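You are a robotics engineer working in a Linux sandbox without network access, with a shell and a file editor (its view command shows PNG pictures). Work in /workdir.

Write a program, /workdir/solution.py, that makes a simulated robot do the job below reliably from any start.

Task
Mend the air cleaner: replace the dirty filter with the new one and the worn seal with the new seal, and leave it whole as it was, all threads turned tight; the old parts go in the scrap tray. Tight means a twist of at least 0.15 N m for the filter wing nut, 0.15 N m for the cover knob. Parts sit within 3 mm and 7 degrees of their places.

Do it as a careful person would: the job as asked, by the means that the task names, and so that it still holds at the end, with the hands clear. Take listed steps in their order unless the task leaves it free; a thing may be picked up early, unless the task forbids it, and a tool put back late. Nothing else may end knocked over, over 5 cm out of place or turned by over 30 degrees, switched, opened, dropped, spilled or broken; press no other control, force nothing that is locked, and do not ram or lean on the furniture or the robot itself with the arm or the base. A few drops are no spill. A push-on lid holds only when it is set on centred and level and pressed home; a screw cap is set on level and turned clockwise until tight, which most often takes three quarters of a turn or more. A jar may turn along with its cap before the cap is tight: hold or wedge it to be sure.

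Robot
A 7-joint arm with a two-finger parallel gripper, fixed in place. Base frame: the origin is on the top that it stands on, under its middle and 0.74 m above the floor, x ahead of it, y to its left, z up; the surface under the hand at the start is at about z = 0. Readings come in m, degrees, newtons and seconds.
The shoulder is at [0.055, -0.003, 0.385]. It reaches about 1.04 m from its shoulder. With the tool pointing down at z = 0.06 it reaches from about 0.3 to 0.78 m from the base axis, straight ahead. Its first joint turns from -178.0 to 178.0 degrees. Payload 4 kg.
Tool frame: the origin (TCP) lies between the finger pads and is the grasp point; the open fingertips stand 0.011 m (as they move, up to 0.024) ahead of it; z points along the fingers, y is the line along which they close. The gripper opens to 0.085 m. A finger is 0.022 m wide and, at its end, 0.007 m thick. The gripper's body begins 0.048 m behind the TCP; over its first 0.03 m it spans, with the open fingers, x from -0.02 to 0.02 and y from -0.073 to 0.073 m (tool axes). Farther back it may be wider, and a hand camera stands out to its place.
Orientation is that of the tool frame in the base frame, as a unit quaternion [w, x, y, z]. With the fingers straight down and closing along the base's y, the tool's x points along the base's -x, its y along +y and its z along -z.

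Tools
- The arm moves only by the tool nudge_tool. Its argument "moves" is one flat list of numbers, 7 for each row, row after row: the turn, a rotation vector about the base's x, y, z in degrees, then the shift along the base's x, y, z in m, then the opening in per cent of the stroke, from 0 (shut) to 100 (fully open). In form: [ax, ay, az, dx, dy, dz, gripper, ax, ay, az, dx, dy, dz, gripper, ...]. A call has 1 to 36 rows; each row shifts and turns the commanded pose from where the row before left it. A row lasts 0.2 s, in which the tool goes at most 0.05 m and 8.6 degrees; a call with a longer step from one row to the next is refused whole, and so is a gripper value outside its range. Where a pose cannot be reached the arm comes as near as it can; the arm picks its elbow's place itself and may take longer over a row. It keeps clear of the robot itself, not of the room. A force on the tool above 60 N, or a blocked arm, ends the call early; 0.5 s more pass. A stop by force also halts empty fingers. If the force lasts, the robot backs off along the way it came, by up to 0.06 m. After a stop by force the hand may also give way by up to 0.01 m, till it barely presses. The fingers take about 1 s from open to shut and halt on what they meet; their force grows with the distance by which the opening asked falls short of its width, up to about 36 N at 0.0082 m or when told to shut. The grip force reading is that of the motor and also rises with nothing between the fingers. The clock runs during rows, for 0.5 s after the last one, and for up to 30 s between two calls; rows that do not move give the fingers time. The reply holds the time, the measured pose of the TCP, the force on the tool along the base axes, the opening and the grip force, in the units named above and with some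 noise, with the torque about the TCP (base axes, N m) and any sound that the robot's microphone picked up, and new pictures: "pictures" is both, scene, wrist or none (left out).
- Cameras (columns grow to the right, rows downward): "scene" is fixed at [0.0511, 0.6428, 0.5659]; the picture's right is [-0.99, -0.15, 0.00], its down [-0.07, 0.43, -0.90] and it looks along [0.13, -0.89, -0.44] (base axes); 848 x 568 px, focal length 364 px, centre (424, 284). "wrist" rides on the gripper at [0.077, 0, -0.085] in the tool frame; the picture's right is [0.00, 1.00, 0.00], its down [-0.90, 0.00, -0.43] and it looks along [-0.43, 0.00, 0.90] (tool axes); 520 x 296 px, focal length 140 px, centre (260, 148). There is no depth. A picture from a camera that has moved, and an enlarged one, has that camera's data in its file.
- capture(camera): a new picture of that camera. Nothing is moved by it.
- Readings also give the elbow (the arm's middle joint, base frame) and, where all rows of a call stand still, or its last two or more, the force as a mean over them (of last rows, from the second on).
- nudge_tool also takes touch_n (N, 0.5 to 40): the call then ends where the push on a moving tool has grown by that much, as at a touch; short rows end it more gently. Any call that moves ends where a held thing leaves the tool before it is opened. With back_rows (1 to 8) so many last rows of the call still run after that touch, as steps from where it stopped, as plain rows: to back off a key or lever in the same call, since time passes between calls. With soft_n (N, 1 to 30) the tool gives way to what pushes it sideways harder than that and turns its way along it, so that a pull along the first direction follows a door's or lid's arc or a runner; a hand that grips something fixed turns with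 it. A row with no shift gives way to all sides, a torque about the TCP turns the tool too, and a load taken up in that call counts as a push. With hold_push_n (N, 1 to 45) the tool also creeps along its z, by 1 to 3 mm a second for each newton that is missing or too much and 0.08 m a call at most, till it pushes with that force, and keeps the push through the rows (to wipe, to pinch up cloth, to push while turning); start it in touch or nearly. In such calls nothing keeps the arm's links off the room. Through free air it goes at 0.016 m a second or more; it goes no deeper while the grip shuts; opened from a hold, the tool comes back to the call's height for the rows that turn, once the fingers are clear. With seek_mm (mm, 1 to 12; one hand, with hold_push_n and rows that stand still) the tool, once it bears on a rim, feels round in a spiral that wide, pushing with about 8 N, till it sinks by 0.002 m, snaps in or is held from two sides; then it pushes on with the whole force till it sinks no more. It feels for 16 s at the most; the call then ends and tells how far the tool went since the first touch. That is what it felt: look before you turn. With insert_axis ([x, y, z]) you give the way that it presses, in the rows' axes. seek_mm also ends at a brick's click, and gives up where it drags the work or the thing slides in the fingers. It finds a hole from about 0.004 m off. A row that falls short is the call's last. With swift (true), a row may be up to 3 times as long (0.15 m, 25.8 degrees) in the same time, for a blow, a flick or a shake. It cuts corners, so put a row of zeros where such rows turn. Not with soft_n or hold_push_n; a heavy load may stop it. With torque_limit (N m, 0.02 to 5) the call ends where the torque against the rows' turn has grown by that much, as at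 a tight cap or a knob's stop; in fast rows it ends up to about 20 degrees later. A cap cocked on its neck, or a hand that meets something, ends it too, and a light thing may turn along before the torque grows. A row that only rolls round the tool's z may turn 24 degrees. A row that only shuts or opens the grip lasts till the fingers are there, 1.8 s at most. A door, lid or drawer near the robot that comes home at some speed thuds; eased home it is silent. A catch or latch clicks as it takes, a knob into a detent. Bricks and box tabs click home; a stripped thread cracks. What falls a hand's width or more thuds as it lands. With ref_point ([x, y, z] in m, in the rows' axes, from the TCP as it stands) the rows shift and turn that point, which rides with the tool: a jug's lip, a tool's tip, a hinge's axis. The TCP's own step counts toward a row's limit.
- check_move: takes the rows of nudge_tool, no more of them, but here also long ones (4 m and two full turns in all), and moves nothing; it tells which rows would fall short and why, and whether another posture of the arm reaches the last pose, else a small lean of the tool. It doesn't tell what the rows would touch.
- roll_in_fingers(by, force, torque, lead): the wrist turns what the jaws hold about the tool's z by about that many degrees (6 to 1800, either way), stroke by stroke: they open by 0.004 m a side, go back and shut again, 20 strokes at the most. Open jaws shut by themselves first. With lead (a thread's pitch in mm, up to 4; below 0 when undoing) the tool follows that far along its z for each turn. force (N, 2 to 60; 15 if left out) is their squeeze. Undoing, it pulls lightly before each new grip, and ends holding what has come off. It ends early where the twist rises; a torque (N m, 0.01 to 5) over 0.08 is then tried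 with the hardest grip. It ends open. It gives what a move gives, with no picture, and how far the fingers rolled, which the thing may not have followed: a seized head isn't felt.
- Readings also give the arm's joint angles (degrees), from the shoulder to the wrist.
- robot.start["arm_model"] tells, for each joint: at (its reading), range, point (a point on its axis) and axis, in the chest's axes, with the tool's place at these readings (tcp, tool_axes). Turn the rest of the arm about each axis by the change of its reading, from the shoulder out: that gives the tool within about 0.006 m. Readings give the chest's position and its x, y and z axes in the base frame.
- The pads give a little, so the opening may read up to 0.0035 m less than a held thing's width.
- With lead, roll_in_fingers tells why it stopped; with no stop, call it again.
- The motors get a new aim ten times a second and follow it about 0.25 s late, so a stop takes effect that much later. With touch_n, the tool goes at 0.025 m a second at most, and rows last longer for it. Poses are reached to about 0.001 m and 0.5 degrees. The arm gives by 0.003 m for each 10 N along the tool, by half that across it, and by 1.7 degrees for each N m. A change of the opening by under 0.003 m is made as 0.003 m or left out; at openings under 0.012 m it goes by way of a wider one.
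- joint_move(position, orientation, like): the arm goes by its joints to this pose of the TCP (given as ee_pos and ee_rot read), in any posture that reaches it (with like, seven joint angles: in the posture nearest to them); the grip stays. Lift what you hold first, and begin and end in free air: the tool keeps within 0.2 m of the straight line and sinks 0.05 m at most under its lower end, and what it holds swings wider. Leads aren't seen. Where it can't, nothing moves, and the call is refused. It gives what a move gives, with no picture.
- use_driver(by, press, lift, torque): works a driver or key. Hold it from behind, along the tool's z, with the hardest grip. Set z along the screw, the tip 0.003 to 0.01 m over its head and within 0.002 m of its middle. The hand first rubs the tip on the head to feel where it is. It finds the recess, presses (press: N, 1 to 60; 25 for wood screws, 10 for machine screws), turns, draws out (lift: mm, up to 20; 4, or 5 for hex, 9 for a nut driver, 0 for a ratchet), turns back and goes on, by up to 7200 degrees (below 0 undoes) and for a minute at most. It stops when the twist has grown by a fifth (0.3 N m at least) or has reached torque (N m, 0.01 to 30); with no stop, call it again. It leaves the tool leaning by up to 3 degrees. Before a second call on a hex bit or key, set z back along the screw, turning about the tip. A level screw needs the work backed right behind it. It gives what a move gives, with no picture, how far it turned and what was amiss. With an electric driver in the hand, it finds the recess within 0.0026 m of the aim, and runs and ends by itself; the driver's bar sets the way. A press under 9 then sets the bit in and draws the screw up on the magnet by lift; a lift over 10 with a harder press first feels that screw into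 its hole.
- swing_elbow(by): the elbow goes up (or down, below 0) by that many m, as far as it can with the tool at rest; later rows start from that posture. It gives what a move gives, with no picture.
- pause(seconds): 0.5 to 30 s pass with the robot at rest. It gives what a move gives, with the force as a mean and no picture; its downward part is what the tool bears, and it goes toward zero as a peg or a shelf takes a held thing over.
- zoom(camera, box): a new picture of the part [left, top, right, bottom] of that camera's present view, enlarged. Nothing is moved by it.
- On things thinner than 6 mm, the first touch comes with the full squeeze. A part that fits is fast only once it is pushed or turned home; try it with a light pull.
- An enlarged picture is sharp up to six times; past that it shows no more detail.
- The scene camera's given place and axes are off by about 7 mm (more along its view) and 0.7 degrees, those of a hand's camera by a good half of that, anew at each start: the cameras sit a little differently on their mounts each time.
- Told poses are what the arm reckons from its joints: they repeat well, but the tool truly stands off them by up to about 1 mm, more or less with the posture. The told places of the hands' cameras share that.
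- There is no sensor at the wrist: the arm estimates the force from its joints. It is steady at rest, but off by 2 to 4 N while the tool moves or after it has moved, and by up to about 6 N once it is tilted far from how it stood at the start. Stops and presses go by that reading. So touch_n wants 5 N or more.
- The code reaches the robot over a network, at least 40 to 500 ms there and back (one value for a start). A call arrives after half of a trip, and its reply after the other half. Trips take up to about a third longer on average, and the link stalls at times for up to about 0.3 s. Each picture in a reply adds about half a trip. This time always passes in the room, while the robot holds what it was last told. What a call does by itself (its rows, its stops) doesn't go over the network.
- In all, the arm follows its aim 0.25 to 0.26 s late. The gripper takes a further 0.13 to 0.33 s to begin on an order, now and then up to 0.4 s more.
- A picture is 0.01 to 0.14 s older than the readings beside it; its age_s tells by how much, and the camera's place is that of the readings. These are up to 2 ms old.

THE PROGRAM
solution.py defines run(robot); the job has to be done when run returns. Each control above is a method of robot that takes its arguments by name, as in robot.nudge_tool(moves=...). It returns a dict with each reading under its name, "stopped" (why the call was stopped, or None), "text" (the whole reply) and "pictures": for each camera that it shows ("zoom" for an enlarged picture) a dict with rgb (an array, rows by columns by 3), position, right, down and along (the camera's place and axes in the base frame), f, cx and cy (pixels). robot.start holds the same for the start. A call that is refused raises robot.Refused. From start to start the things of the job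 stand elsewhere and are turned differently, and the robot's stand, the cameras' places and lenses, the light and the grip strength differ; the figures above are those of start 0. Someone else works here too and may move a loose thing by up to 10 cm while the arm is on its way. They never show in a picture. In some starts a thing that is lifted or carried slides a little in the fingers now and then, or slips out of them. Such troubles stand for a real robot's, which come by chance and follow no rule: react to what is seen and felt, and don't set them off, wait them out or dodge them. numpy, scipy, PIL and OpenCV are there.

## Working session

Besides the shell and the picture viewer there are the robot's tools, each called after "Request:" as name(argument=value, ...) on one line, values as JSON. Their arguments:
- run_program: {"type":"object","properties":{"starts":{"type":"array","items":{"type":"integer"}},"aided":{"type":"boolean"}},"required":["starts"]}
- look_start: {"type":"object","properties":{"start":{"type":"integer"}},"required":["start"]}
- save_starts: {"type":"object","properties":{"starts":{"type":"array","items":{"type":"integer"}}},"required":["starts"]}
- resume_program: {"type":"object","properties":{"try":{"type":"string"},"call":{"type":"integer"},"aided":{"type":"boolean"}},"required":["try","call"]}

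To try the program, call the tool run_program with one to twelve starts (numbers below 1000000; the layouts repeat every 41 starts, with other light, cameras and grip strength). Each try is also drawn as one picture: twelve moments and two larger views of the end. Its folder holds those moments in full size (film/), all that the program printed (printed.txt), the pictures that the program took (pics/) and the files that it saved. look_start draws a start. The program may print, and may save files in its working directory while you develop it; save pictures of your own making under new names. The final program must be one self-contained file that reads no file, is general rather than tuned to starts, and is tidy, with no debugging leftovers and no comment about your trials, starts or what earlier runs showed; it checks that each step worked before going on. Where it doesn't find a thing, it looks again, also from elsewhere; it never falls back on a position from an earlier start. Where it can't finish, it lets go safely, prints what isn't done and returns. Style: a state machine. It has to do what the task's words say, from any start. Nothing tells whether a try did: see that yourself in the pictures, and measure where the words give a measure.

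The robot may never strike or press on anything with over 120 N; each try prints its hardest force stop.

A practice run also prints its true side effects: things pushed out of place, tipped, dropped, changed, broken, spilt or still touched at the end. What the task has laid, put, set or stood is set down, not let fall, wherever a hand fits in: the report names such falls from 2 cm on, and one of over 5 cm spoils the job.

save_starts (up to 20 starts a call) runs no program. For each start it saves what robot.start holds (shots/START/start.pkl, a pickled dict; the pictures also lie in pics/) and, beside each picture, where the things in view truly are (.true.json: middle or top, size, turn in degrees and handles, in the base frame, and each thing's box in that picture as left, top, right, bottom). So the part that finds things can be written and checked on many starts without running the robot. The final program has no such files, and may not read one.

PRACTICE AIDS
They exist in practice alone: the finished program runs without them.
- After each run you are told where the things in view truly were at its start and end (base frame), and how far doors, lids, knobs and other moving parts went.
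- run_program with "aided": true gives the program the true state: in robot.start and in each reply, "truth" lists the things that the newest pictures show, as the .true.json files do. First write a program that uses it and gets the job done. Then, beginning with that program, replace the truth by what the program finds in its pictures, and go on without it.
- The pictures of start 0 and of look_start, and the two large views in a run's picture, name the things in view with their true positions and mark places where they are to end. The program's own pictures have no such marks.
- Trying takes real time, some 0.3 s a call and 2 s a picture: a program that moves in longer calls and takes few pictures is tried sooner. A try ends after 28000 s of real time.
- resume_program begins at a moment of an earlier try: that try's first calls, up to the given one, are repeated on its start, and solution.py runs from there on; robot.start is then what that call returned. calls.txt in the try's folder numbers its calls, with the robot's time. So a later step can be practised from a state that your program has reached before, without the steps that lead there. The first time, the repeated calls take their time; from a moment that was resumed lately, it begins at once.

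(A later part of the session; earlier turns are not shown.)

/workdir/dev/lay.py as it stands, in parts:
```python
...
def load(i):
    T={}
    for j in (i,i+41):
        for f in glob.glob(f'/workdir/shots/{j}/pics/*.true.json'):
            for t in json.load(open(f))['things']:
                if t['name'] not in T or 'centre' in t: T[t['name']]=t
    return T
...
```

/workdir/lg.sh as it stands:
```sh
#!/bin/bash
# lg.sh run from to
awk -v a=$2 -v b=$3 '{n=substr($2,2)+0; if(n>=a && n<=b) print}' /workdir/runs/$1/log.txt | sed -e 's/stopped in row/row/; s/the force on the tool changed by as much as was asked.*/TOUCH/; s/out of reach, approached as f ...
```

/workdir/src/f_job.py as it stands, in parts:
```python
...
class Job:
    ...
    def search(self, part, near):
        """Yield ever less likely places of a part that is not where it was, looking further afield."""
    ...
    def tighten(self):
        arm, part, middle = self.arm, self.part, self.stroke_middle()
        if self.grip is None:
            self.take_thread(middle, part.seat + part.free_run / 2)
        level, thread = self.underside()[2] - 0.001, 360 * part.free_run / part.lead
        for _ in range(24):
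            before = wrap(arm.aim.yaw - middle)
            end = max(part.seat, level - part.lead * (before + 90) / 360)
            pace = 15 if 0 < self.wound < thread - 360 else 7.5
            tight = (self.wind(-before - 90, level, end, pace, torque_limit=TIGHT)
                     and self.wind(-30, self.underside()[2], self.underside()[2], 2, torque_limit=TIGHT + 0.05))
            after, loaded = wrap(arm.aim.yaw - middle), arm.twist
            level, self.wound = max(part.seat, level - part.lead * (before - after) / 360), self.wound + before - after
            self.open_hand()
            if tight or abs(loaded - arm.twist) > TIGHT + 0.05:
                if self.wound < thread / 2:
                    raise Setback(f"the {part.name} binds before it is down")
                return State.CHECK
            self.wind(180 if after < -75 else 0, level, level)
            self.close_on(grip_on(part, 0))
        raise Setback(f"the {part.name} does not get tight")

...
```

```bash
cd /workdir; ./lg.sh 035_start10 508 580 | cut -c1-150; ./lg.sh 035_start10 440 450 | cut -c1-150
```

```text
1080.0 #508 M cover [558.7 -237.5 30.0] d[-0.3 0.4] yaw -0 sure 0.99 TRUE [0.3 -0.5 0.0] tilt 0
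1080.0 #508 M cover [558.7 -237.5 30.0] d[0.0 0.0] yaw -0 sure 0.99 TRUE [0.3 -0.5 0.0] tilt 0
1080.0 #508 STATE choose knob
1080.0 #508 STATE pick_up knob
1082.2 #509 n 1 [498.4 -209.0 189.0] yaw -25.3 lean 0.1 F [0.8, -2.2, -0.2] T -0.01 w 54.7 ff 0 j -10 9 46 -7 
1082.2 #510 P [388.5 -319.8 31.7] rel 0 lean 0 cost 0.01
1084.8 #511 n 7 [388.2 -320.1 185.1] yaw -44.0 lean 0.1 F [-0.6, -1.0, -2.0] T -0.15 w 54.7 ff 0 j -5 4 42 -3 
1086.6 #512 n 5 [388.7 -320.1 96.1] yaw -44.0 lean 0.0 F [-1.2, -1.6, -0.8] T -0.18 w 54.7 ff 0 j -4 6 30 -5 
1088.0 #513 n 3 [388.6 -320.2 96.4] yaw -44.0 lean 0.0 F [-1.1, -1.9, -0.7] T -0.18 w 54.7 ff 0 j -4 6 30 -5 
1088.0 #514 M knob [388.8 -319.7 0.0] d[0.2 0.1] yaw -7 sure 0.98 TRUE [0.2 -0.3 0.5] tilt 0
1090.4 #515 n 5 [388.8 -319.7 55.0] yaw -44.0 lean 0.0 F [-1.3, -1.0, -0.9] T -0.07 w 54.7 ff 0 j -3 7 24 -5 
1092.7 #516 n 7 {'tn': 6} [388.7 -319.2 31.6] yaw -44.0 lean 0.0 F [-0.8, -2.2, -1.9] T -0.11 w 54.7 ff 0 j -3 7 22 -6 
1094.5 #517 n 1 [388.1 -320.1 31.8] yaw -44.0 lean 0.0 F [-0.7, -2.0, -1.6] T -0.12 w 28.9 ff 37 j -3 7 22 -6 
1096.3 #518 n 5 [388.3 -319.6 52.3] yaw -44.0 lean 0.1 F [-2.7, -2.1, -1.0] T -0.09 w 28.9 ff 37 j -3 7 24 -5 
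1096.3 #519 M held knob d[1.0 0.3 0.0] pitch -0.0 sure 0.73 TRUE [2.3 0.2 -0.6] tilt 0
1096.3 #519 STATE fit knob
1096.3 #520 P [498.2 -208.7 196.7] rel 0 lean 0 cost 0.00
1100.1 #521 n 10 [388.5 -319.7 197.5] yaw -44.0 lean -0.2 F [0.7, -1.3, -2.0] T -0.1 w 28.9 ff 37 j -5 4 44 -3 
1103.1 #522 n 11 [497.9 -208.6 196.3] yaw -25.3 lean -0.3 F [-0.8, -2.3, -1.6] T -0.14 w 28.9 ff 36 j -10 9 48 -7 
1103.1 #523 M cover [558.8 -237.4 30.0] d[0.1 0.0] yaw 1 sure 0.96 TRUE [0.2 -0.6 0.0] tilt 0
1107.9 #524 n 17 [557.7 -238.3 196.7] yaw 64.5 lean -0.2 F [-0.7, -0.5, -1.2] T -0.03 w 28.9 ff 36 j -33 29 59 68 
1107.9 #525 M held knob d[-0.0 0.0 0.0] pitch -0.0 sure 0.77 TRUE [1.5 0.5 -0.4] tilt 0
1110.3 #526 n 5 [557.8 -238.5 172.9] yaw 64.4 lean -0.2 F [0.6, -1.3, -1.8] T -0.08 w 28.9 ff 36 j -32 30 56 67 
1111.9 #527 n 4 {'tn': 6} [558.2 -238.3 169.5] yaw 64.4 lean -0.3 F [0.5, -2.1, -1.6] T -0.03 w 28.9 ff 37 j -32 30 56 67 
1113.9 #528 n 8 {'tn': 5} [559.3 -239.5 165.9] yaw 64.4 lean -0.2 F [4.1, -3.0, -3.3] T -0.01 w 28.9 ff 36 j -32 30 56 67 row 6: TOUCH
1113.9 #528 STATE tighten knob
1119.8 #529 n 25 {'tl': 0.3} [560.6 -235.9 165.5] yaw -115.3 lean 0.2 F [2.2, -1.4, 1.9] T -0.1 w 28.9 ff 38 j 15 -13 51 -79 
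1121.2 #530 n 1 [558.1 -235.1 164.6] yaw -115.3 lean 0.3 F [0.3, -0.3, 0.9] T -0.12 w 50.3 ff 0 j 15 -13 51 -79 
1124.8 #531 n 13 [558.1 -236.0 164.9] yaw 64.8 lean 0.0 F [0.4, -2.3, -1.2] T -0.23 w 50.3 ff 0 j -38 36 57 63 
1126.7 #532 n 1 [560.1 -237.2 165.1] yaw 64.5 lean -0.0 F [4.7, -4.1, -0.3] T -0.22 w 28.9 ff 37 j -38 36 57 63 
1132.2 #533 n 13 {'tl': 0.3} [559.4 -238.0 164.8] yaw -115.4 lean 0.3 F [1.6, -5.5, 1.7] T -0.14 w 28.9 ff 37 j 33 -30 56 -67 
1134.3 #534 n 1 [559.4 -238.1 164.8] yaw -115.3 lean 0.3 F [-0.2, -1.3, 0.4] T -0.12 w 50.3 ff 0 j 33 -30 56 -67 
1137.9 #535 n 13 [558.1 -235.9 164.3] yaw 65.0 lean -0.1 F [-0.4, -1.4, -1.6] T -0.3 w 50.3 ff 0 j -29 27 54 70 
1139.5 #536 n 1 [560.3 -236.5 164.5] yaw 64.8 lean -0.1 F [2.7, -2.2, -1.0] T -0.22 w 28.9 ff 37 j -28 27 54 69 
1144.5 #537 n 13 {'tl': 0.3} [559.1 -238.3 164.4] yaw -115.3 lean 0.3 F [1.4, -3.7, -1.3] T -0.09 w 28.9 ff 37 j 31 -28 55 -68 
1146.1 #538 n 1 [558.2 -235.5 163.2] yaw -115.3 lean 0.3 F [-0.5, -1.6, -2.5] T -0.2 w 50.3 ff 0 j 31 -28 55 -68 
1149.7 #539 n 13 [558.0 -236.0 164.1] yaw 65.1 lean -0.1 F [-1.4, -1.5, -2.5] T -0.14 w 50.3 ff 0 j -31 29 55 68 
1151.8 #540 n 1 [559.8 -237.2 164.1] yaw 64.8 lean 0.1 F [2.2, -2.9, -2.4] T -0.13 w 28.9 ff 37 j -30 29 55 68 
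1155.9 #541 n 13 {'tl': 0.3} [559.3 -237.6 163.7] yaw -115.3 lean 0.2 F [2.8, -4.4, 0.4] T 0.07 w 28.9 ff 37 j 35 -32 56 -65 
1157.9 #542 n 1 [559.4 -237.7 163.7] yaw -115.3 lean 0.2 F [-0.6, -1.4, 0.5] T 0.03 w 50.3 ff 0 j 35 -32 56 -65 
1161.5 #543 n 13 [558.1 -236.6 163.0] yaw 64.9 lean 0.0 F [-1.1, -1.5, -3.3] T -0.08 w 50.3 ff 0 j -34 32 56 66 
1163.4 #544 n 1 [559.9 -237.3 163.0] yaw 64.6 lean 0.2 F [1.9, -3.1, -3.1] T -0.07 w 28.9 ff 37 j -34 32 55 66 
1167.4 #545 n 13 {'tl': 0.3} [559.3 -237.5 162.4] yaw -115.3 lean 0.2 F [1.7, -5.3, -1.8] T -0.07 w 28.9 ff 36 j 38 -35 57 -63 
1169.5 #546 n 1 [559.3 -237.5 162.4] yaw -115.3 lean 0.1 F [-1.9, -1.5, -2.0] T -0.06 w 50.3 ff 0 j 38 -35 57 -63 
1173.0 #547 n 13 [558.3 -236.7 162.1] yaw 65.2 lean 0.1 F [-0.5, -0.8, -0.4] T 0.18 w 50.3 ff 0 j -37 35 57 64 
1174.6 #548 n 1 [559.8 -237.3 163.0] yaw 65.0 lean 0.1 F [2.1, -2.0, -0.6] T 0.05 w 28.9 ff 37 j -37 35 56 64 
1178.2 #549 n 13 {'tl': 0.3} [559.3 -237.4 162.5] yaw -115.2 lean 0.4 F [4.0, -5.7, -2.1] T -0.08 w 28.9 ff 37 j 27 -25 54 -70 
1180.3 #550 n 1 [559.3 -237.4 162.5] yaw -115.2 lean 0.4 F [0.7, -2.8, -2.2] T -0.1 w 50.3 ff 0 j 27 -25 54 -70 
1184.1 #551 n 13 [557.7 -235.8 162.3] yaw 64.8 lean 0.1 F [-0.4, -2.4, 0.2] T -0.01 w 50.3 ff 0 j -31 29 54 68 
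1185.9 #552 n 1 [559.9 -237.0 163.0] yaw 64.8 lean 0.2 F [1.8, -4.3, 0.5] T -0.01 w 28.9 ff 37 j -31 29 54 68 
1189.5 #553 n 13 {'tl': 0.3} [559.1 -237.7 162.4] yaw -115.6 lean 0.1 F [1.9, -4.1, -1.1] T -0.06 w 28.9 ff 37 j 33 -30 55 -67 
1190.9 #554 n 1 [558.2 -236.2 161.6] yaw -115.3 lean 0.1 F [0.0, -1.3, -1.6] T 0.02 w 50.3 ff 0 j 32 -30 55 -67 
1194.5 #555 n 13 [557.8 -236.4 161.5] yaw 65.0 lean 0.1 F [-0.5, -1.5, -0.9] T -0.08 w 50.3 ff 0 j -31 29 54 68 
1196.3 #556 n 1 [559.5 -237.3 161.6] yaw 64.9 lean 0.3 F [2.4, -2.9, -0.8] T -0.14 w 28.9 ff 37 j -31 29 54 68 
1201.2 #557 n 13 {'tl': 0.3} [559.2 -237.2 161.1] yaw -115.2 lean 0.3 F [3.8, -4.5, -1.3] T -0.07 w 28.9 ff 36 j 32 -30 55 -67 
1202.8 #558 n 1 [557.6 -236.2 161.1] yaw -115.2 lean 0.3 F [1.7, -1.9, -0.7] T -0.06 w 50.3 ff 0 j 32 -30 55 -67 
1206.5 #559 n 13 [557.5 -236.6 160.8] yaw 64.7 lean -0.0 F [0.0, -2.1, -0.1] T -0.01 w 50.3 ff 0 j -31 29 54 68 
1208.1 #560 n 1 [559.8 -236.8 161.0] yaw 64.8 lean -0.0 F [2.9, -3.4, 0.2] T 0.02 w 28.9 ff 36 j -30 29 54 68 
1211.7 #561 n 13 {'tl': 0.3} [558.8 -237.8 160.6] yaw -115.1 lean 0.2 F [2.0, -4.4, -2.3] T 0.01 w 28.9 ff 36 j 34 -31 56 -66 
1213.7 #562 n 1 [558.9 -237.9 160.6] yaw -115.1 lean 0.2 F [-0.8, -1.1, -2.3] T 0.0 w 50.3 ff 0 j 34 -31 56 -66 
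1217.3 #563 n 13 [557.2 -236.4 160.5] yaw 64.7 lean 0.1 F [-0.3, -0.9, -2.3] T -0.08 w 50.3 ff 0 j -36 34 56 64 
1219.2 #564 n 1 [559.3 -237.4 160.9] yaw 64.7 lean 0.1 F [3.1, -3.3, -1.8] T -0.17 w 28.9 ff 37 j -36 34 56 65 
1224.6 #565 n 13 {'tl': 0.3} [559.2 -237.0 160.4] yaw -110.0 lean 0.3 F [-2.9, -0.2, -1.0] T 0.0 w 28.9 ff 37 j 23 -21 53 -68 row 13: TORQUE
1229.1 #566 n 16 {'tl': 0.35} [559.2 -237.6 160.2] yaw -140.1 lean -0.0 F [1.0, -0.5, -0.4] T -0.06 w 28.9 ff 37 j 31 -29 55 -92 
1230.8 #567 n 1 [559.0 -238.4 160.2] yaw -140.1 lean -0.0 F [0.8, -2.0, 0.0] T -0.01 w 50.3 ff 0 j 31 -29 55 -92 
1234.5 #568 n 13 [559.1 -237.9 160.2] yaw 40.0 lean -0.0 F [-1.2, -2.0, 0.0] T -0.17 w 50.3 ff 0 j -25 24 53 47 
1236.3 #569 n 1 [559.3 -237.9 159.9] yaw 39.8 lean -0.0 F [-1.3, -1.8, 0.2] T -0.18 w 28.9 ff 37 j -25 24 53 47 
1241.6 #570 n 12 {'tl': 0.3} [559.5 -237.1 159.5] yaw -115.9 lean -0.1 F [0.6, -0.2, -0.4] T 0.07 w 28.9 ff 37 j 17 -16 51 -77 row 12: TORQUE
1246.0 #571 n 16 {'tl': 0.35} [559.6 -237.3 159.4] yaw -144.8 lean -0.2 F [1.3, -2.6, 0.1] T -0.09 w 28.9 ff 36 j 24 -23 53 -101 row 16: TORQUE
1247.6 #572 n 1 [559.6 -237.3 159.4] yaw -144.8 lean -0.2 F [0.7, -3.7, -0.2] T -0.12 w 50.3 ff 0 j 24 -23 53 -101 
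1247.6 #572 STATE check knob
1249.2 #573 n 4 [559.0 -236.7 186.2] yaw -144.8 lean -0.2 F [-0.3, -2.4, -1.2] T -0.1 w 50.3 ff 0 j 25 -22 56 -102 
1249.2 #574 P [498.6 -208.8 186.1] rel 0 lean 0 cost 0.00
1251.1 #575 n 3 [560.0 -237.0 226.8] yaw -144.8 lean -0.3 F [-0.7, -1.5, -0.7] T -0.12 w 50.3 ff 0 j 27 -21 61 -103 
1255.5 #576 n 18 [498.9 -208.2 226.4] yaw -25.4 lean 0.1 F [-0.5, -3.2, -1.6] T -0.14 w 50.3 ff 0 j -3 2 51 -1 
1257.2 #577 n 4 [498.3 -208.9 185.9] yaw -25.3 lean -0.0 F [-2.7, -2.9, -0.1] T -0.08 w 50.3 ff 0 j -2 2 45 -1 
1257.2 #578 M cover [558.7 -236.2 30.0] d[-0.5 1.4] yaw 0 sure 0.91 TRUE [0.3 0.2 0.0] tilt 0
1257.2 #578 M knob [558.2 -237.1 128.0] d[-0.5 -0.9] yaw -18 sure 0.78 TRUE [0.8 0.1 0.5] tilt 0
1257.2 #578 M knob [558.5 -237.0 131.0] d[-0.1 -0.7] yaw -18 sure 0.86 TRUE [0.5 -0.0 -2.5] tilt 0
1257.2 #578 M knob [558.8 -236.5 134.0] d[0.1 -0.3] yaw -18 sure 0.56 TRUE [0.2 -0.5 -5.5] tilt 0
1257.2 #578 STATE choose 
1257.2 #578 STATE withdraw 
1260.6 #579 n 9 [498.5 -208.7 321.3] yaw -25.4 lean 0.1 F [1.0, -0.2, -1.4] T -0.17 w 50.3 ff 0 j -4 2 66 -1 
 959.0 #440 n 1 [559.9 -237.8 113.5] yaw -115.7 lean 0.1 F [-1.5, -1.8, -1.6] T -0.08 w 48.8 ff 0 j 1 -1 44 -88 
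 962.6 #441 n 13 [559.0 -237.4 114.5] yaw 64.7 lean 0.2 F [0.4, -1.3, -1.0] T -0.02 w 48.8 ff 0 j -46 49 57 55 
 964.5 #442 n 1 [560.5 -237.8 114.2] yaw 64.5 lean 0.3 F [2.7, -2.5, -1.1] T 0.01 w 18.8 ff 36 j -46 49 57 55 
 970.5 #443 n 26 {'tl': 0.3} [559.7 -238.0 113.8] yaw -115.5 lean -0.0 F [4.6, -4.0, -1.8] T -0.16 w 18.8 ff 37 j -4 4 44 -93 
 972.1 #444 n 1 [559.5 -236.8 114.1] yaw -115.5 lean -0.0 F [1.0, -2.9, -2.4] T -0.11 w 49.6 ff 0 j -4 4 45 -93 
 975.9 #445 n 13 [559.3 -237.5 113.8] yaw 64.8 lean 0.2 F [-0.2, -2.1, -0.1] T -0.12 w 49.6 ff 0 j -61 62 66 48 
 977.7 #446 n 1 [560.4 -237.6 113.8] yaw 64.7 lean 0.2 F [1.7, -3.2, 0.6] T -0.1 w 18.8 ff 36 j -61 62 66 48 
 980.7 #447 n 26 {'tl': 0.3} [560.4 -237.7 113.7] yaw 29.4 lean 0.4 F [0.7, -2.0, -1.6] T -0.22 w 17.3 ff 37 j -55 57 62 16 row 7: TORQUE
 982.4 #448 n 16 {'tl': 0.35} [560.4 -237.6 113.7] yaw 25.5 lean 0.1 F [-1.1, -3.0, -2.9] T -0.12 w 17.7 ff 37 j -54 56 62 12 row 5: TORQUE
 984.2 #449 n 1 [560.4 -237.6 113.6] yaw 25.7 lean 0.1 F [-1.1, -3.0, -3.4] T -0.03 w 49.6 ff 0 j -54 56 62 12 
 984.2 #449 STATE check wing nut
 986.2 #450 n 6 [560.3 -237.9 186.8] yaw 25.5 lean 0.1 F [1.6, -3.3, -2.2] T 0.02 w 49.6 ff 0 j -58 51 69 15 
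```

```bash
cd /workdir; for s in 5 7 20 4; do echo == $s; grep -n "STATE check wing nut\|STATE check knob" runs/035_start$s/log.txt | tail -2 | while IFS=: read n rest; do sed -n "$((n-5)),$((n-1))p" runs/035_start$s/log.txt | sed -e 's/stopped in row/row/; s/  */ /g; s/torque_limit/tl/; s/the torque grew.*/TORQUE/; s/j3567.*-\?[0-9]* row/row/' | cut -c1-170; echo; done; done
```

```text
== 5
 978.4 #464 . nudge 8 {'touch_n': 6} [543.6 -288.3 117.6] yaw 28.6 lean -0.2 F [-0.7, -1.0, 0.6] T 0.15 w 48.6 ff 0 j3567 -7 7 47 53 
 980.2 #465 . nudge 1 [543.8 -288.7 117.6] yaw 28.6 lean -0.1 F [0.2, -2.3, 0.5] T 0.15 w 18.6 ff 35 j3567 -7 7 47 53 
 982.3 #466 . nudge 21 {'tl': 0.3} [543.7 -288.5 117.1] yaw -0.3 lean 0.1 F [0.0, -0.9, -0.1] T 0.28 w 17.9 ff 35 row 7: TORQUE
 986.3 #467 . nudge 16 {'tl': 0.35} [544.1 -288.3 117.4] yaw -28.9 lean 0.1 F [-1.2, -1.0, -1.3] T 0.83 w 18.6 ff 35 j3567 7 -8 47 8 
 987.9 #468 . nudge 1 [544.0 -288.3 117.3] yaw -30.5 lean 0.0 F [-0.9, -1.1, -1.1] T 0.11 w 48.6 ff 0 j3567 7 -8 47 6 

1236.8 #581 . nudge 1 [544.4 -288.3 160.0] yaw 10.6 lean 0.1 F [0.0, -1.9, -0.4] T 0.14 w 50.5 ff 0 j3567 -40 38 59 14 
1238.7 #582 . nudge 1 [544.4 -288.3 160.1] yaw 10.6 lean 0.1 F [0.1, -2.2, 0.3] T 0.07 w 30.0 ff 35 j3567 -40 38 59 14 
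1240.5 #583 . nudge 19 {'tl': 0.3} [544.4 -288.3 159.9] yaw -5.6 lean 0.1 F [0.7, -0.9, -1.3] T 0.02 w 29.3 ff 35 row 4: TORQUE
1244.5 #584 . nudge 16 {'tl': 0.35} [544.7 -288.5 159.6] yaw -34.4 lean 0.1 F [-0.2, -1.0, -0.3] T 0.62 w 28.9 ff 35 j3567 -28 27 55 -23 
1246.1 #585 . nudge 1 [544.7 -288.5 159.6] yaw -35.2 lean 0.2 F [-0.4, -0.6, -0.4] T 0.16 w 50.5 ff 0 j3567 -28 27 55 -23 

== 7
 819.2 #411 . nudge 13 [381.1 -324.1 113.6] yaw 45.2 lean -0.0 F [1.4, 2.4, 1.6] T 0.05 w 49.0 ff 0 j3567 -17 22 34 70 
 820.8 #412 . nudge 1 [381.6 -324.5 114.3] yaw 45.0 lean -0.1 F [1.2, 2.9, 1.0] T 0.01 w 17.3 ff 24 j3567 -17 22 34 70 
 822.7 #413 . nudge 26 {'tl': 0.3} [381.8 -324.6 114.2] yaw 14.5 lean 0.1 F [0.5, 1.0, 1.5] T 0.05 w 17.3 ff 24 row 6: TORQUE
 826.5 #414 . nudge 16 {'tl': 0.35} [381.6 -324.6 114.2] yaw -14.1 lean 0.2 F [1.5, 2.3, 0.3] T 0.58 w 18.4 ff 24 j3567 -2 2 31 29 
 827.9 #415 . nudge 1 [381.7 -324.6 114.2] yaw -15.2 lean 0.2 F [0.9, 2.6, 0.5] T 0.11 w 49.0 ff 0 j3567 -1 2 31 28 

1054.5 #531 . nudge 1 [381.1 -324.3 159.1] yaw 7.6 lean 0.1 F [0.8, 0.4, -0.3] T 0.13 w 50.3 ff 0 j3567 -12 11 39 42 
1055.9 #532 . nudge 1 [381.0 -324.3 159.5] yaw 7.7 lean 0.1 F [1.5, 0.6, 1.4] T 0.12 w 29.6 ff 23 j3567 -12 11 39 42 
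1057.1 #533 . nudge 20 {'tl': 0.3} [380.9 -324.3 159.4] yaw 4.4 lean 0.0 F [1.5, 1.5, 1.0] T -0.09 w 29.9 ff 24 row 3: TORQUE
1061.6 #534 . nudge 16 {'tl': 0.35} [381.7 -324.3 159.5] yaw -16.6 lean 0.1 F [-0.4, 2.7, 0.8] T 0.06 w 29.2 ff 24 row 13: TORQUE
1062.9 #535 . nudge 1 [381.7 -324.3 159.4] yaw -16.4 lean 0.1 F [-0.1, 3.0, 0.5] T 0.1 w 50.0 ff 0 j3567 -5 5 38 24 

== 20
 868.8 #410 . nudge 13 [401.0 -295.2 113.8] yaw 49.0 lean 0.1 F [-1.6, 1.2, -0.5] T -0.46 w 48.8 ff 0 j3567 -17 21 33 70 
 870.3 #411 . nudge 1 [401.0 -295.1 114.5] yaw 48.8 lean 0.1 F [-1.4, 1.6, -0.3] T -0.05 w 18.8 ff 30 j3567 -17 21 33 70 
 873.3 #412 . nudge 25 {'tl': 0.3} [400.9 -295.1 114.5] yaw 6.5 lean 0.4 F [-1.1, 0.6, -0.2] T -0.05 w 17.5 ff 30 row 8: TORQUE
 877.2 #413 . nudge 16 {'tl': 0.35} [401.2 -295.0 114.4] yaw -22.0 lean 0.0 F [-1.5, -1.3, 0.1] T 0.71 w 18.8 ff 30 j3567 1 -1 31 20 
 878.7 #414 . nudge 1 [401.3 -294.8 114.2] yaw -23.2 lean 0.0 F [-1.4, -0.5, -0.4] T -0.27 w 48.8 ff 0 j3567 1 -2 31 19 

1105.2 #521 . nudge 13 [399.3 -295.9 160.5] yaw 49.0 lean 0.4 F [0.0, 0.5, -0.3] T -0.12 w 50.2 ff 0 j3567 -25 24 40 68 
1106.7 #522 . nudge 1 [399.6 -296.0 160.6] yaw 49.0 lean 0.4 F [0.4, 0.1, 0.1] T -0.08 w 29.0 ff 30 j3567 -25 24 40 68 
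1108.7 #523 . nudge 26 {'tl': 0.3} [399.3 -295.6 160.4] yaw 24.8 lean 0.4 F [0.5, 0.9, -1.2] T -0.21 w 29.0 ff 30 row 5: TORQUE
1112.6 #524 . nudge 16 {'tl': 0.35} [400.2 -295.1 160.1] yaw -3.8 lean 0.0 F [-3.1, 3.9, -1.5] T 0.42 w 29.0 ff 30 j3567 -11 11 38 26 
1113.9 #525 . nudge 1 [400.8 -295.3 160.1] yaw -5.0 lean 0.0 F [-0.6, 3.5, -1.6] T -0.02 w 50.2 ff 0 j3567 -11 11 38 25 

== 4
 848.8 #437 . nudge 13 [444.4 -382.3 113.9] yaw 45.3 lean 0.0 F [0.8, 0.7, 0.1] T -0.01 w 49.5 ff 0 j3567 -55 57 61 49 
 850.4 #438 . nudge 1 [444.4 -382.2 114.4] yaw 45.0 lean -0.0 F [0.3, 1.4, 0.3] T -0.06 w 17.2 ff 28 j3567 -55 57 61 49 
 856.7 #439 . nudge 26 {'tl': 0.3} [444.4 -382.1 113.8] yaw -129.4 lean -0.0 F [2.1, 0.0, -1.3] T 0.02 w 17.2 ff 28 row 26: TORQUE
 861.0 #440 . nudge 16 {'tl': 0.35} [443.4 -382.9 113.8] yaw -144.5 lean -0.3 F [3.1, 1.1, 0.0] T 0.03 w 18.3 ff 27 row 10: TORQUE
 862.4 #441 . nudge 1 [443.4 -382.9 113.8] yaw -144.5 lean -0.3 F [1.8, 0.7, 0.0] T -0.03 w 49.1 ff 0 j3567 -12 13 44 -109 

1098.9 #557 . nudge 1 [444.4 -382.8 159.7] yaw 5.8 lean -0.1 F [-0.6, 0.3, -0.4] T -0.01 w 50.3 ff 0 j3567 -28 27 53 29 
1100.5 #558 . nudge 1 [444.5 -383.0 159.9] yaw 5.8 lean -0.1 F [-0.8, -0.4, 0.9] T 0.19 w 30.0 ff 28 j3567 -28 27 53 29 
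1101.5 #559 . nudge 20 {'tl': 0.3} [444.1 -383.1 159.5] yaw 4.5 lean -0.2 F [-1.2, 0.8, -0.2] T -0.23 w 30.0 ff 28 row 3: TORQUE
1104.8 #560 . nudge 16 {'tl': 0.35} [444.5 -383.2 159.4] yaw -12.9 lean 0.1 F [0.4, 1.8, 0.2] T -0.02 w 28.9 ff 28 row 11: TORQUE
1106.0 #561 . nudge 1 [444.5 -383.2 159.3] yaw -12.9 lean 0.1 F [0.2, 1.6, 0.2] T -0.09 w 50.7 ff 0 j3567 -23 22 51 15 
```

```bash
cd /workdir; python - <<'E'
import re,glob
for f in sorted(glob.glob('runs/03[0-5]*/log.txt')+glob.glob('runs/02[5-9]*/log.txt')):
    for l in open(f):
        m=re.search(r'#(\d+)\s+M held (.*?) d\[(.*?)\] pitch (\S+) sure (\S+) TRUE \[(.*?)\] tilt (\S+)',l)
        if m:
            t=[float(x) for x in m[6].split()]; d=[float(x) for x in m[3].split()]
            if abs(t[2])>1.6 or abs(t[0])>2.2 or abs(float(m[4]))>1 or float(m[5])<.5: print(f[5:16],m[1],m[2],d,m[4],m[5],'T',t,m[7])
E
grep -h "left the tool" runs/035*/log.txt | grep -v "text" | cut -c1-140
```

```text
025_start11 291 new seal [-5.1, 0.2, 2.7] -8.7 0.91 T [-1.4, -0.6, -0.7] 0
025_start11 300 new seal [0.0, -0.0, 0.0] -0.0 0.99 T [2.6, -2.2, -3.6] 8
025_start15 91 knob [-1.7, -0.1, 0.0] -0.0 0.83 T [1.4, -1.7, -2.7] 0
025_start15 99 knob [-0.1, -0.0, 0.0] -0.0 0.84 T [1.8, 0.4, -3.2] 1
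025_start15 118 cover [0.2, -0.2, -4.1] 0.1 0.95 T [-0.6, -0.7, -4.2] 0
025_start15 199 wing nut [-1.0, -0.2, 0.0] -0.0 0.84 T [1.5, -0.7, -3.2] 0
025_start15 207 wing nut [0.1, 0.0, 0.0] -0.0 0.77 T [0.8, 0.6, -3.4] 0
025_start15 228 dirty filter [-0.5, -0.1, -2.9] -0.6 0.91 T [-2.0, -0.6, -3.2] 0
025_start15 259 worn seal [-0.7, -0.1, -2.9] 0.5 0.76 T [-1.0, -0.3, -5.0] 0
025_start2/ 204 wing nut [-0.4, -0.1, 2.8] 0.7 0.80 T [-1.0, -0.3, 2.0] 0
025_start20 204 wing nut [0.0, -0.1, 0.0] 0.0 0.82 T [2.5, -0.3, -0.6] 0
025_start20 265 worn seal [0.1, 0.0, 0.0] -0.0 0.64 T [4.4, -1.2, -5.9] 2
025_start20 292 new seal [-0.6, -0.2, 0.5] -0.1 0.56 T [3.3, -0.7, -2.7] 0
025_start5/ 266 worn seal [-1.6, -0.0, 1.8] 3.2 0.75 T [-1.6, 0.5, -0.9] 0
025_start7/ 102 knob [-0.1, -0.0, 0.0] -0.0 0.80 T [2.8, 0.4, -1.0] 0
025_start7/ 126 cover [1.0, -0.1, 0.0] -0.0 0.98 T [2.5, 0.9, -0.8] 0
025_start7/ 246 dirty filter [-0.7, -0.1, 0.0] 0.0 0.00 T [8.3, -0.1, -21.2] 58
025_start7/ 261 dirty filter [-2.3, -0.2, 0.0] -0.0 0.00 T [7.1, 0.6, -19.4] 53
031_start20 23 new filter [0.0, -0.0, 0.0] 0.0 0.93 T [1.4, -0.4, 1.7] 2
035_start10 229 wing nut [-0.8, -0.1, 0.0] -0.0 0.71 T [1.4, -0.7, -2.3] 0
035_start10 259 dirty filter [-2.6, 0.0, 7.0] -1.2 0.87 T [-1.8, 0.2, 6.0] 1
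035_start10 290 worn seal [-0.9, 0.4, 0.0] 0.0 1.00 T [0.8, 0.5, -1.7] 1
035_start10 347 new filter [-0.7, -0.1, -0.3] 1.7 0.95 T [-1.5, 0.1, -0.8] 2
035_start10 387 wing nut [0.6, 0.2, 0.0] 0.0 0.98 T [2.4, -0.4, -1.2] 0
035_start10 519 knob [1.0, 0.3, 0.0] -0.0 0.73 T [2.3, 0.2, -0.6] 0
035_start11 120 cover [-1.6, -0.2, 0.0] 0.0 0.68 T [-2.5, -0.4, -0.5] 0
035_start11 225 dirty filter [-0.3, -0.4, 0.0] -0.0 0.78 T [-2.6, -0.4, -0.0] 0
035_start11 269 worn seal [-0.0, -0.1, 0.0] 0.0 0.64 T [1.7, 0.9, -3.2] 1
035_start11 318 new filter [-1.6, -0.5, 0.0] -0.0 0.64 T [-3.2, 0.2, 0.3] 0
035_start11 326 new filter [-0.9, 0.0, -0.4] -1.1 0.91 T [-1.1, 0.5, -0.9] 1
035_start11 478 knob [-4.1, -0.3, 1.7] -3.0 0.94 T [-1.8, -0.2, -0.2] 0
035_start11 487 knob [-0.1, -0.0, 0.0] 0.0 0.91 T [2.7, -0.2, -1.8] 3
035_start15 97 knob [-1.6, -0.1, 0.0] -0.0 0.75 T [2.3, -1.1, -3.4] 0
035_start15 104 knob [0.1, -0.1, 0.0] -0.0 0.69 T [2.4, -0.5, -3.3] 0
035_start15 123 cover [0.5, 0.1, -3.5] -0.0 0.99 T [-0.5, -0.5, -3.6] 0
035_start15 199 wing nut [-1.4, 0.0, 0.0] -0.0 0.82 T [1.5, -1.2, -3.1] 0
035_start15 207 wing nut [0.1, -0.1, 0.0] -0.0 0.66 T [1.5, -0.2, -3.2] 0
035_start15 229 dirty filter [-1.0, 0.0, -2.5] -0.8 0.87 T [-2.2, -0.9, -3.3] 0
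035_start15 260 worn seal [0.2, 0.1, -3.1] 3.1 0.85 T [-0.5, -0.6, -4.8] 0
035_start15 305 new seal [0.1, 0.1, -2.5] -0.1 0.78 T [-0.0, 0.2, -4.0] 0
035_start15 315 new seal [0.1, 0.0, 0.0] 0.0 0.73 T [-0.5, -0.7, -1.8] 0
035_start15 335 new filter [-0.0, 0.1, -3.5] -0.5 0.90 T [-0.8, -0.3, -4.0] 0
035_start15 373 wing nut [-1.8, -0.0, 0.0] -0.0 0.94 T [-0.6, 1.2, -3.2] 0
035_start15 379 wing nut [-0.0, -0.0, 0.0] -0.0 0.94 T [2.7, -1.5, -2.8] 0
035_start2/ 292 new seal [-1.0, -0.0, 0.0] 0.0 0.00 T [-27.6, 57.2, 6.8] 0
035_start2/ 300 new seal [-0.0, -0.0, 0.0] -0.0 0.00 T [72.1, 58.6, 231.2] 0
035_start20 261 worn seal [0.1, 0.1, 0.0] 0.0 0.72 T [3.4, -0.3, -5.5] 2
035_start20 281 new seal [1.7, -0.0, 0.0] 0.0 0.70 T [2.3, -1.1, 0.5] 0
035_start20 312 new filter [1.3, -0.1, 0.0] -0.0 0.94 T [1.7, -1.4, 1.7] 0
035_start20 463 knob [0.3, -0.1, 0.0] -0.0 0.79 T [2.8, -1.0, -0.6] 0
035_start20 470 knob [-0.1, 0.0, 0.0] -0.0 0.76 T [2.4, 1.5, -1.0] 0
035_start4/ 294 worn seal [3.1, -0.0, -0.5] 3.4 0.83 T [5.0, -0.9, -3.1] 4
035_start7/ 118 cover [1.0, -0.1, 0.0] -0.0 0.94 T [2.3, 0.5, 0.1] 0
035_start7/ 198 wing nut [1.3, -0.4, 0.0] 0.0 0.61 T [-0.3, 0.6, 2.0] 0
 280.2 #124   . nudge 24  [210.7 -221.3 274.4] yaw -55.5 lean 0.2 F [1.8, -1.6, -2.1] T -0.15 w 0.0 ff 9 j3567 -3 0 45 0 stopped in row 23: 
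 280.2 #124 SETBACK set_down Setback stopped in row 23: the held thing left the tool; the commanded pose is now the measured one
 581.5 #291   . nudge 1  [733.6 39.1 26.2] yaw 3.4 lean 30.0 F [-0.6, 1.1, 1.1] T -0.12 w 44.4 ff 2 j3567 -6 -56 -5 60 stopped in row 1: the
 581.5 #291 SETBACK pick_up Setback stopped in row 1: the held thing left the tool; the commanded pose is now the measured one
 258.8 #130   . nudge 12  [526.1 149.9 273.8] yaw 56.4 lean -0.1 F [0.2, 0.5, -1.1] T 0.03 w 29.3 ff 0 j3567 -16 10 59 30 stopped in row 6: 
 258.8 #130 SETBACK set_down Setback stopped in row 6: the held thing left the tool; the commanded pose is now the measured one
```

```bash
cd /workdir; python - <<'E'
import re,glob
for f in sorted(glob.glob('runs/035*/log.txt')):
    st=None; tot=0; last=None; L=open(f).read().splitlines()
    for i,l in enumerate(L):
        m=re.search(r'STATE (\w+) (.*)',l)
        if m:
            if st and st[0] in('tighten','unscrew'): print(f[9:17],st,'turned %.0f'%tot, 'z0',z0,'F',F0)
            st=(m[1],m[2]); tot=0; z0=zl if 'zl' in dir() else None; F0=Fl if 'Fl' in dir() else None
        m=re.search(r'nudge (\d+) .*\[(\S+) (\S+) (\S+)\] yaw (\S+) .*F (\[.*?\]).* w (\S+) ff',l)
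        if m:
            y=float(m[5]); zl=float(m[4]); Fl=m[6]
            if last is not None and float(m[7])<35 and st and st[0] in('tighten','unscrew'):
                d=(last-y+90)%360-90 if st[0]=='tighten' else (y-last+90)%360-90
                tot+=d
            last=y
E
```

```text
start10/ ('unscrew', 'knob') turned 2343 z0 199.7 F [1.2, -2.0, -1.7]
start10/ ('unscrew', 'wing nut') turned 2235 z0 171.8 F [-0.3, -2.5, -2.5]
start10/ ('tighten', 'wing nut') turned 2204 z0 120.8 F [0.2, -1.7, 0.1]
start10/ ('tighten', 'knob') turned 2011 z0 165.9 F [4.1, -3.0, -3.3]
start11/ ('unscrew', 'knob') turned 2345 z0 200.2 F [0.2, 1.0, 2.4]
start11/ ('unscrew', 'wing nut') turned 2274 z0 170.0 F [-0.3, 1.2, 0.8]
start11/ ('tighten', 'wing nut') turned 2237 z0 120.4 F [-0.7, -0.8, 3.8]
start11/ ('tighten', 'knob') turned 180 z0 169.0 F [-1.0, -0.4, 1.0]
start11/ ('tighten', 'knob') turned 0 z0 186.7 F [-1.0, -0.9, -0.5]
start11/ ('tighten', 'knob') turned 0 z0 186.5 F [-0.6, 0.4, 0.6]
start11/ ('tighten', 'knob') turned 0 z0 186.4 F [-1.0, -1.2, 1.5]
start11/ ('tighten', 'knob') turned 0 z0 186.4 F [-1.1, -1.0, 1.4]
start11/ ('tighten', 'knob') turned 0 z0 186.4 F [-1.1, -1.1, 1.3]
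start15/ ('unscrew', 'knob') turned 2344 z0 200.0 F [1.7, 0.3, 2.6]
start15/ ('unscrew', 'wing nut') turned 2290 z0 171.0 F [-0.7, 0.9, -0.2]
start15/ ('tighten', 'wing nut') turned 2371 z0 123.7 F [-1.0, 0.0, 1.7]
start15/ ('tighten', 'wing nut') turned -0 z0 186.1 F [1.7, 0.5, -0.6]
start15/ ('tighten', 'wing nut') turned 0 z0 186.4 F [-0.7, 0.1, -0.9]
start15/ ('tighten', 'wing nut') turned 0 z0 187.1 F [-1.0, 0.1, -0.1]
start15/ ('tighten', 'wing nut') turned 0 z0 186.4 F [0.4, 0.2, 0.8]
start15/ ('tighten', 'wing nut') turned 0 z0 186.4 F [0.3, 0.3, 0.8]
start2/l ('unscrew', 'knob') turned 2344 z0 200.2 F [-1.6, 0.5, 2.6]
start2/l ('unscrew', 'wing nut') turned 2293 z0 170.2 F [1.2, -0.3, 2.5]
start20/ ('unscrew', 'knob') turned 2343 z0 200.4 F [0.5, 1.1, -0.2]
start20/ ('unscrew', 'wing nut') turned 2305 z0 170.0 F [0.9, 0.4, -0.2]
start20/ ('tighten', 'wing nut') turned 2235 z0 121.3 F [-0.8, 1.2, -0.7]
start20/ ('tighten', 'knob') turned 2218 z0 165.5 F [0.8, -0.1, -3.2]
start4/l ('unscrew', 'knob') turned 2343 z0 199.4 F [0.2, 1.6, -0.4]
start4/l ('unscrew', 'wing nut') turned 2267 z0 169.4 F [0.0, 0.7, 0.1]
start4/l ('tighten', 'wing nut') turned 2353 z0 122.9 F [-0.5, 1.1, 0.0]
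start4/l ('tighten', 'knob') turned 2219 z0 165.4 F [0.3, 1.1, 0.3]
start5/l ('unscrew', 'knob') turned 2343 z0 200.2 F [-0.3, -1.9, 0.0]
start5/l ('unscrew', 'wing nut') turned 2260 z0 169.7 F [0.3, -0.8, -0.6]
start5/l ('tighten', 'wing nut') turned 2209 z0 120.8 F [-0.7, -1.3, 1.2]
start5/l ('tighten', 'wing nut') turned 0 z0 186.0 F [0.1, -2.6, -0.3]
start5/l ('tighten', 'wing nut') turned 61 z0 186.0 F [0.1, -2.6, -0.3]
start5/l ('tighten', 'wing nut') turned 58 z0 186.8 F [-0.2, -1.5, -0.8]
start5/l ('tighten', 'knob') turned 2257 z0 165.6 F [-3.6, -1.8, 4.0]
start7/l ('unscrew', 'knob') turned 2343 z0 200.3 F [1.3, 2.1, 0.5]
start7/l ('unscrew', 'wing nut') turned 2359 z0 169.8 F [0.5, -0.2, -0.9]
start7/l ('tighten', 'wing nut') turned 2223 z0 121.1 F [2.2, -0.5, 3.5]
start7/l ('tighten', 'knob') turned 2225 z0 166.2 F [0.4, -1.1, 1.8]
```

```bash
cd /workdir; ls shots | wc -l; python - <<'E'
import json,glob
for f in sorted(glob.glob('shots/*/pics/*scene*.true.json')+glob.glob('shots/*/*scene*.true.json'),key=lambda s:int(s.split('/')[1])):
    d=json.load(open(f)); d=d if isinstance(d,list) else d.get('things',d)
    o={t['name']:t for t in d}
    print(f.split('/')[1], [o[n]['centre'][2] if n in o and 'centre' in o[n] else None for n in('air cleaner cover','cover knob','new seal','new filter')], end=' | ')
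E
echo; grep " M " runs/035_start15/log.txt | grep TRUE | head -24 | cut -c1-150
```

```text
44
0 [0.079, 0.139, 0.005, 0.024] | 1 [0.079, 0.139, 0.005, 0.024] | 2 [0.079, 0.139, 0.005, 0.024] | 3 [0.079, 0.139, 0.005, 0.024] | 4 [0.079, 0.139, 0.005, 0.024] | 5 [0.079, 0.139, 0.005, 0.024] | 6 [0.079, 0.139, 0.005, 0.024] | 7 [0.079, 0.139, 0.005, 0.024] | 8 [0.079, 0.139, 0.005, 0.024] | 9 [0.079, 0.139, 0.005, 0.024] | 10 [0.079, 0.139, 0.005, 0.024] | 11 [0.079, 0.139, 0.005, 0.024] | 12 [0.079, 0.139, 0.005, 0.024] | 13 [0.079, 0.139, 0.005, 0.024] | 14 [0.079, 0.139, 0.005, 0.024] | 15 [0.079, 0.139, 0.005, 0.024] | 16 [0.079, 0.139, 0.005, 0.024] | 17 [0.079, 0.139, 0.005, 0.024] | 18 [0.079, 0.139, 0.005, 0.024] | 19 [0.079, 0.139, 0.005, 0.024] | 20 [0.079, 0.139, 0.005, 0.024] | 21 [0.079, 0.139, 0.005, 0.024] | 22 [0.079, 0.139, 0.005, 0.024] | 23 [0.079, 0.139, 0.005, 0.024] | 24 [0.079, 0.139, 0.005, 0.024] | 25 [0.079, 0.139, 0.005, 0.024] | 26 [0.079, 0.139, 0.005, 0.024] | 27 [0.079, 0.139, 0.005, 0.024] | 28 [0.079, 0.139, 0.005, 0.024] | 29 [0.079, 0.139, 0.005, 0.024] | 30 [0.079, 0.139, 0.005, 0.024] | 31 [0.079, 0.139, 0.005, 0.024] | 32 [0.079, 0.139, 0.005, 0.024] | 33 [0.079, 0.139, 0.005, 0.024] | 34 [0.079, 0.139, 0.005, 0.024] | 35 [0.079, 0.139, 0.005, 0.024] | 36 [0.079, 0.139, 0.005, 0.024] | 37 [0.079, 0.139, 0.005, 0.024] | 38 [0.079, 0.139, 0.005, 0.024] | 39 [0.079, 0.139, 0.005, 0.024] | 40 [0.079, 0.139, 0.005, 0.024] | 41 [0.079, 0.139, 0.005, 0.024] | 42 [0.079, 0.139, 0.005, 0.024] | 77 [0.079, 0.139, 0.005, 0.024] | 
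  58.1 #37  M cover [462.6 200.5 30.0] d[0.1 0.2] yaw 0 sure 0.92 TRUE [-1.6 -0.5 0.0] tilt 0
  58.1 #37  M knob [462.5 200.5 128.0] d[-0.1 -0.0] yaw 16 sure 0.94 TRUE [-1.5 -0.5 -0.5] tilt 0
  58.1 #37  M knob [462.9 200.7 131.0] d[0.3 0.2] yaw 16 sure 0.91 TRUE [-1.9 -0.7 -3.5] tilt 0
  58.1 #37  M knob [462.8 200.8 134.0] d[0.2 0.3] yaw 12 sure 0.37 TRUE [-1.8 -0.8 -6.5] tilt 0
 207.7 #97  M held knob d[-1.6 -0.1 0.0] pitch -0.0 sure 0.75 TRUE [2.3 -1.1 -3.4] tilt 0
 217.8 #104  M held knob d[0.1 -0.1 0.0] pitch -0.0 sure 0.69 TRUE [2.4 -0.5 -3.3] tilt 0
 227.5 #110  M knob [612.9 80.4 0.0] d[2.9 0.4] yaw -0 sure 0.97 TRUE [-0.9 -0.4 0.5] tilt 0
 233.5 #115  M cover [462.8 200.5 30.0] d[1.5 0.5] yaw 1 sure 0.99 TRUE [-1.8 -0.5 0.0] tilt 0
 233.5 #115  M cover [462.8 200.5 30.0] d[0.0 -0.0] yaw 1 sure 0.99 TRUE [-1.8 -0.5 0.0] tilt 0
 249.0 #123  M held cover d[0.5 0.1 -3.5] pitch -0.0 sure 0.99 TRUE [-0.5 -0.5 -3.6] tilt 0
 258.7 #130  M held cover d[-0.1 0.1 0.0] pitch -0.0 sure 0.97 TRUE [-1.9 0.5 0.2] tilt 0
 268.5 #137  M cover [389.5 -8.7 0.0] d[-0.5 1.3] yaw 1 sure 0.97 TRUE [-1.5 -0.3 -0.0] tilt 0
 274.8 #143  M base [463.0 200.6 0.0] d[0.3 0.0] yaw 0 sure 0.93 TRUE [-2.0 -0.6 0.5] tilt 0
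 274.8 #143  M wing nut [462.4 200.6 88.0] d[-0.6 0.0] yaw -7 sure 0.81 TRUE [-1.4 -0.6 -0.5] tilt 0
 274.8 #143  M wing nut [462.5 200.7 91.0] d[-0.5 0.1] yaw -7 sure 0.80 TRUE [-1.5 -0.7 -3.5] tilt 0
 274.8 #143  M wing nut [464.0 200.6 94.0] d[1.0 0.0] yaw -7 sure 0.67 TRUE [-3.0 -0.6 -6.5] tilt 0
 274.8 #143  M wing nut [462.5 200.9 97.0] d[-0.5 0.3] yaw -7 sure 0.55 TRUE [-1.5 -0.9 -9.5] tilt 0
 421.0 #199  M held wing nut d[-1.4 0.0 0.0] pitch -0.0 sure 0.82 TRUE [1.5 -1.2 -3.1] tilt 0
 432.5 #207  M held wing nut d[0.1 -0.1 0.0] pitch -0.0 sure 0.66 TRUE [1.5 -0.2 -3.2] tilt 0
 442.6 #213  M wing nut [542.6 -9.1 0.0] d[2.6 0.9] yaw -23 sure 0.66 TRUE [-1.6 0.1 0.5] tilt 0
 449.9 #219  M base [463.1 200.5 0.0] d[1.5 0.6] yaw 0 sure 0.94 TRUE [-2.1 -0.5 0.5] tilt 0
 449.9 #219  M dirty filter [462.9 200.6 40.0] d[-0.2 0.1] yaw -3 sure 0.90 TRUE [-1.9 -0.6 0.0] tilt 0
 470.1 #229  M held dirty filter d[-1.0 0.0 -2.5] pitch -0.8 sure 0.87 TRUE [-2.2 -0.9 -3.3] tilt 0
 482.6 #237  M held dirty filter d[-0.0 0.0 0.0] pitch 0.0 sure 0.89 TRUE [-2.0 0.8 0.1] tilt 1
```

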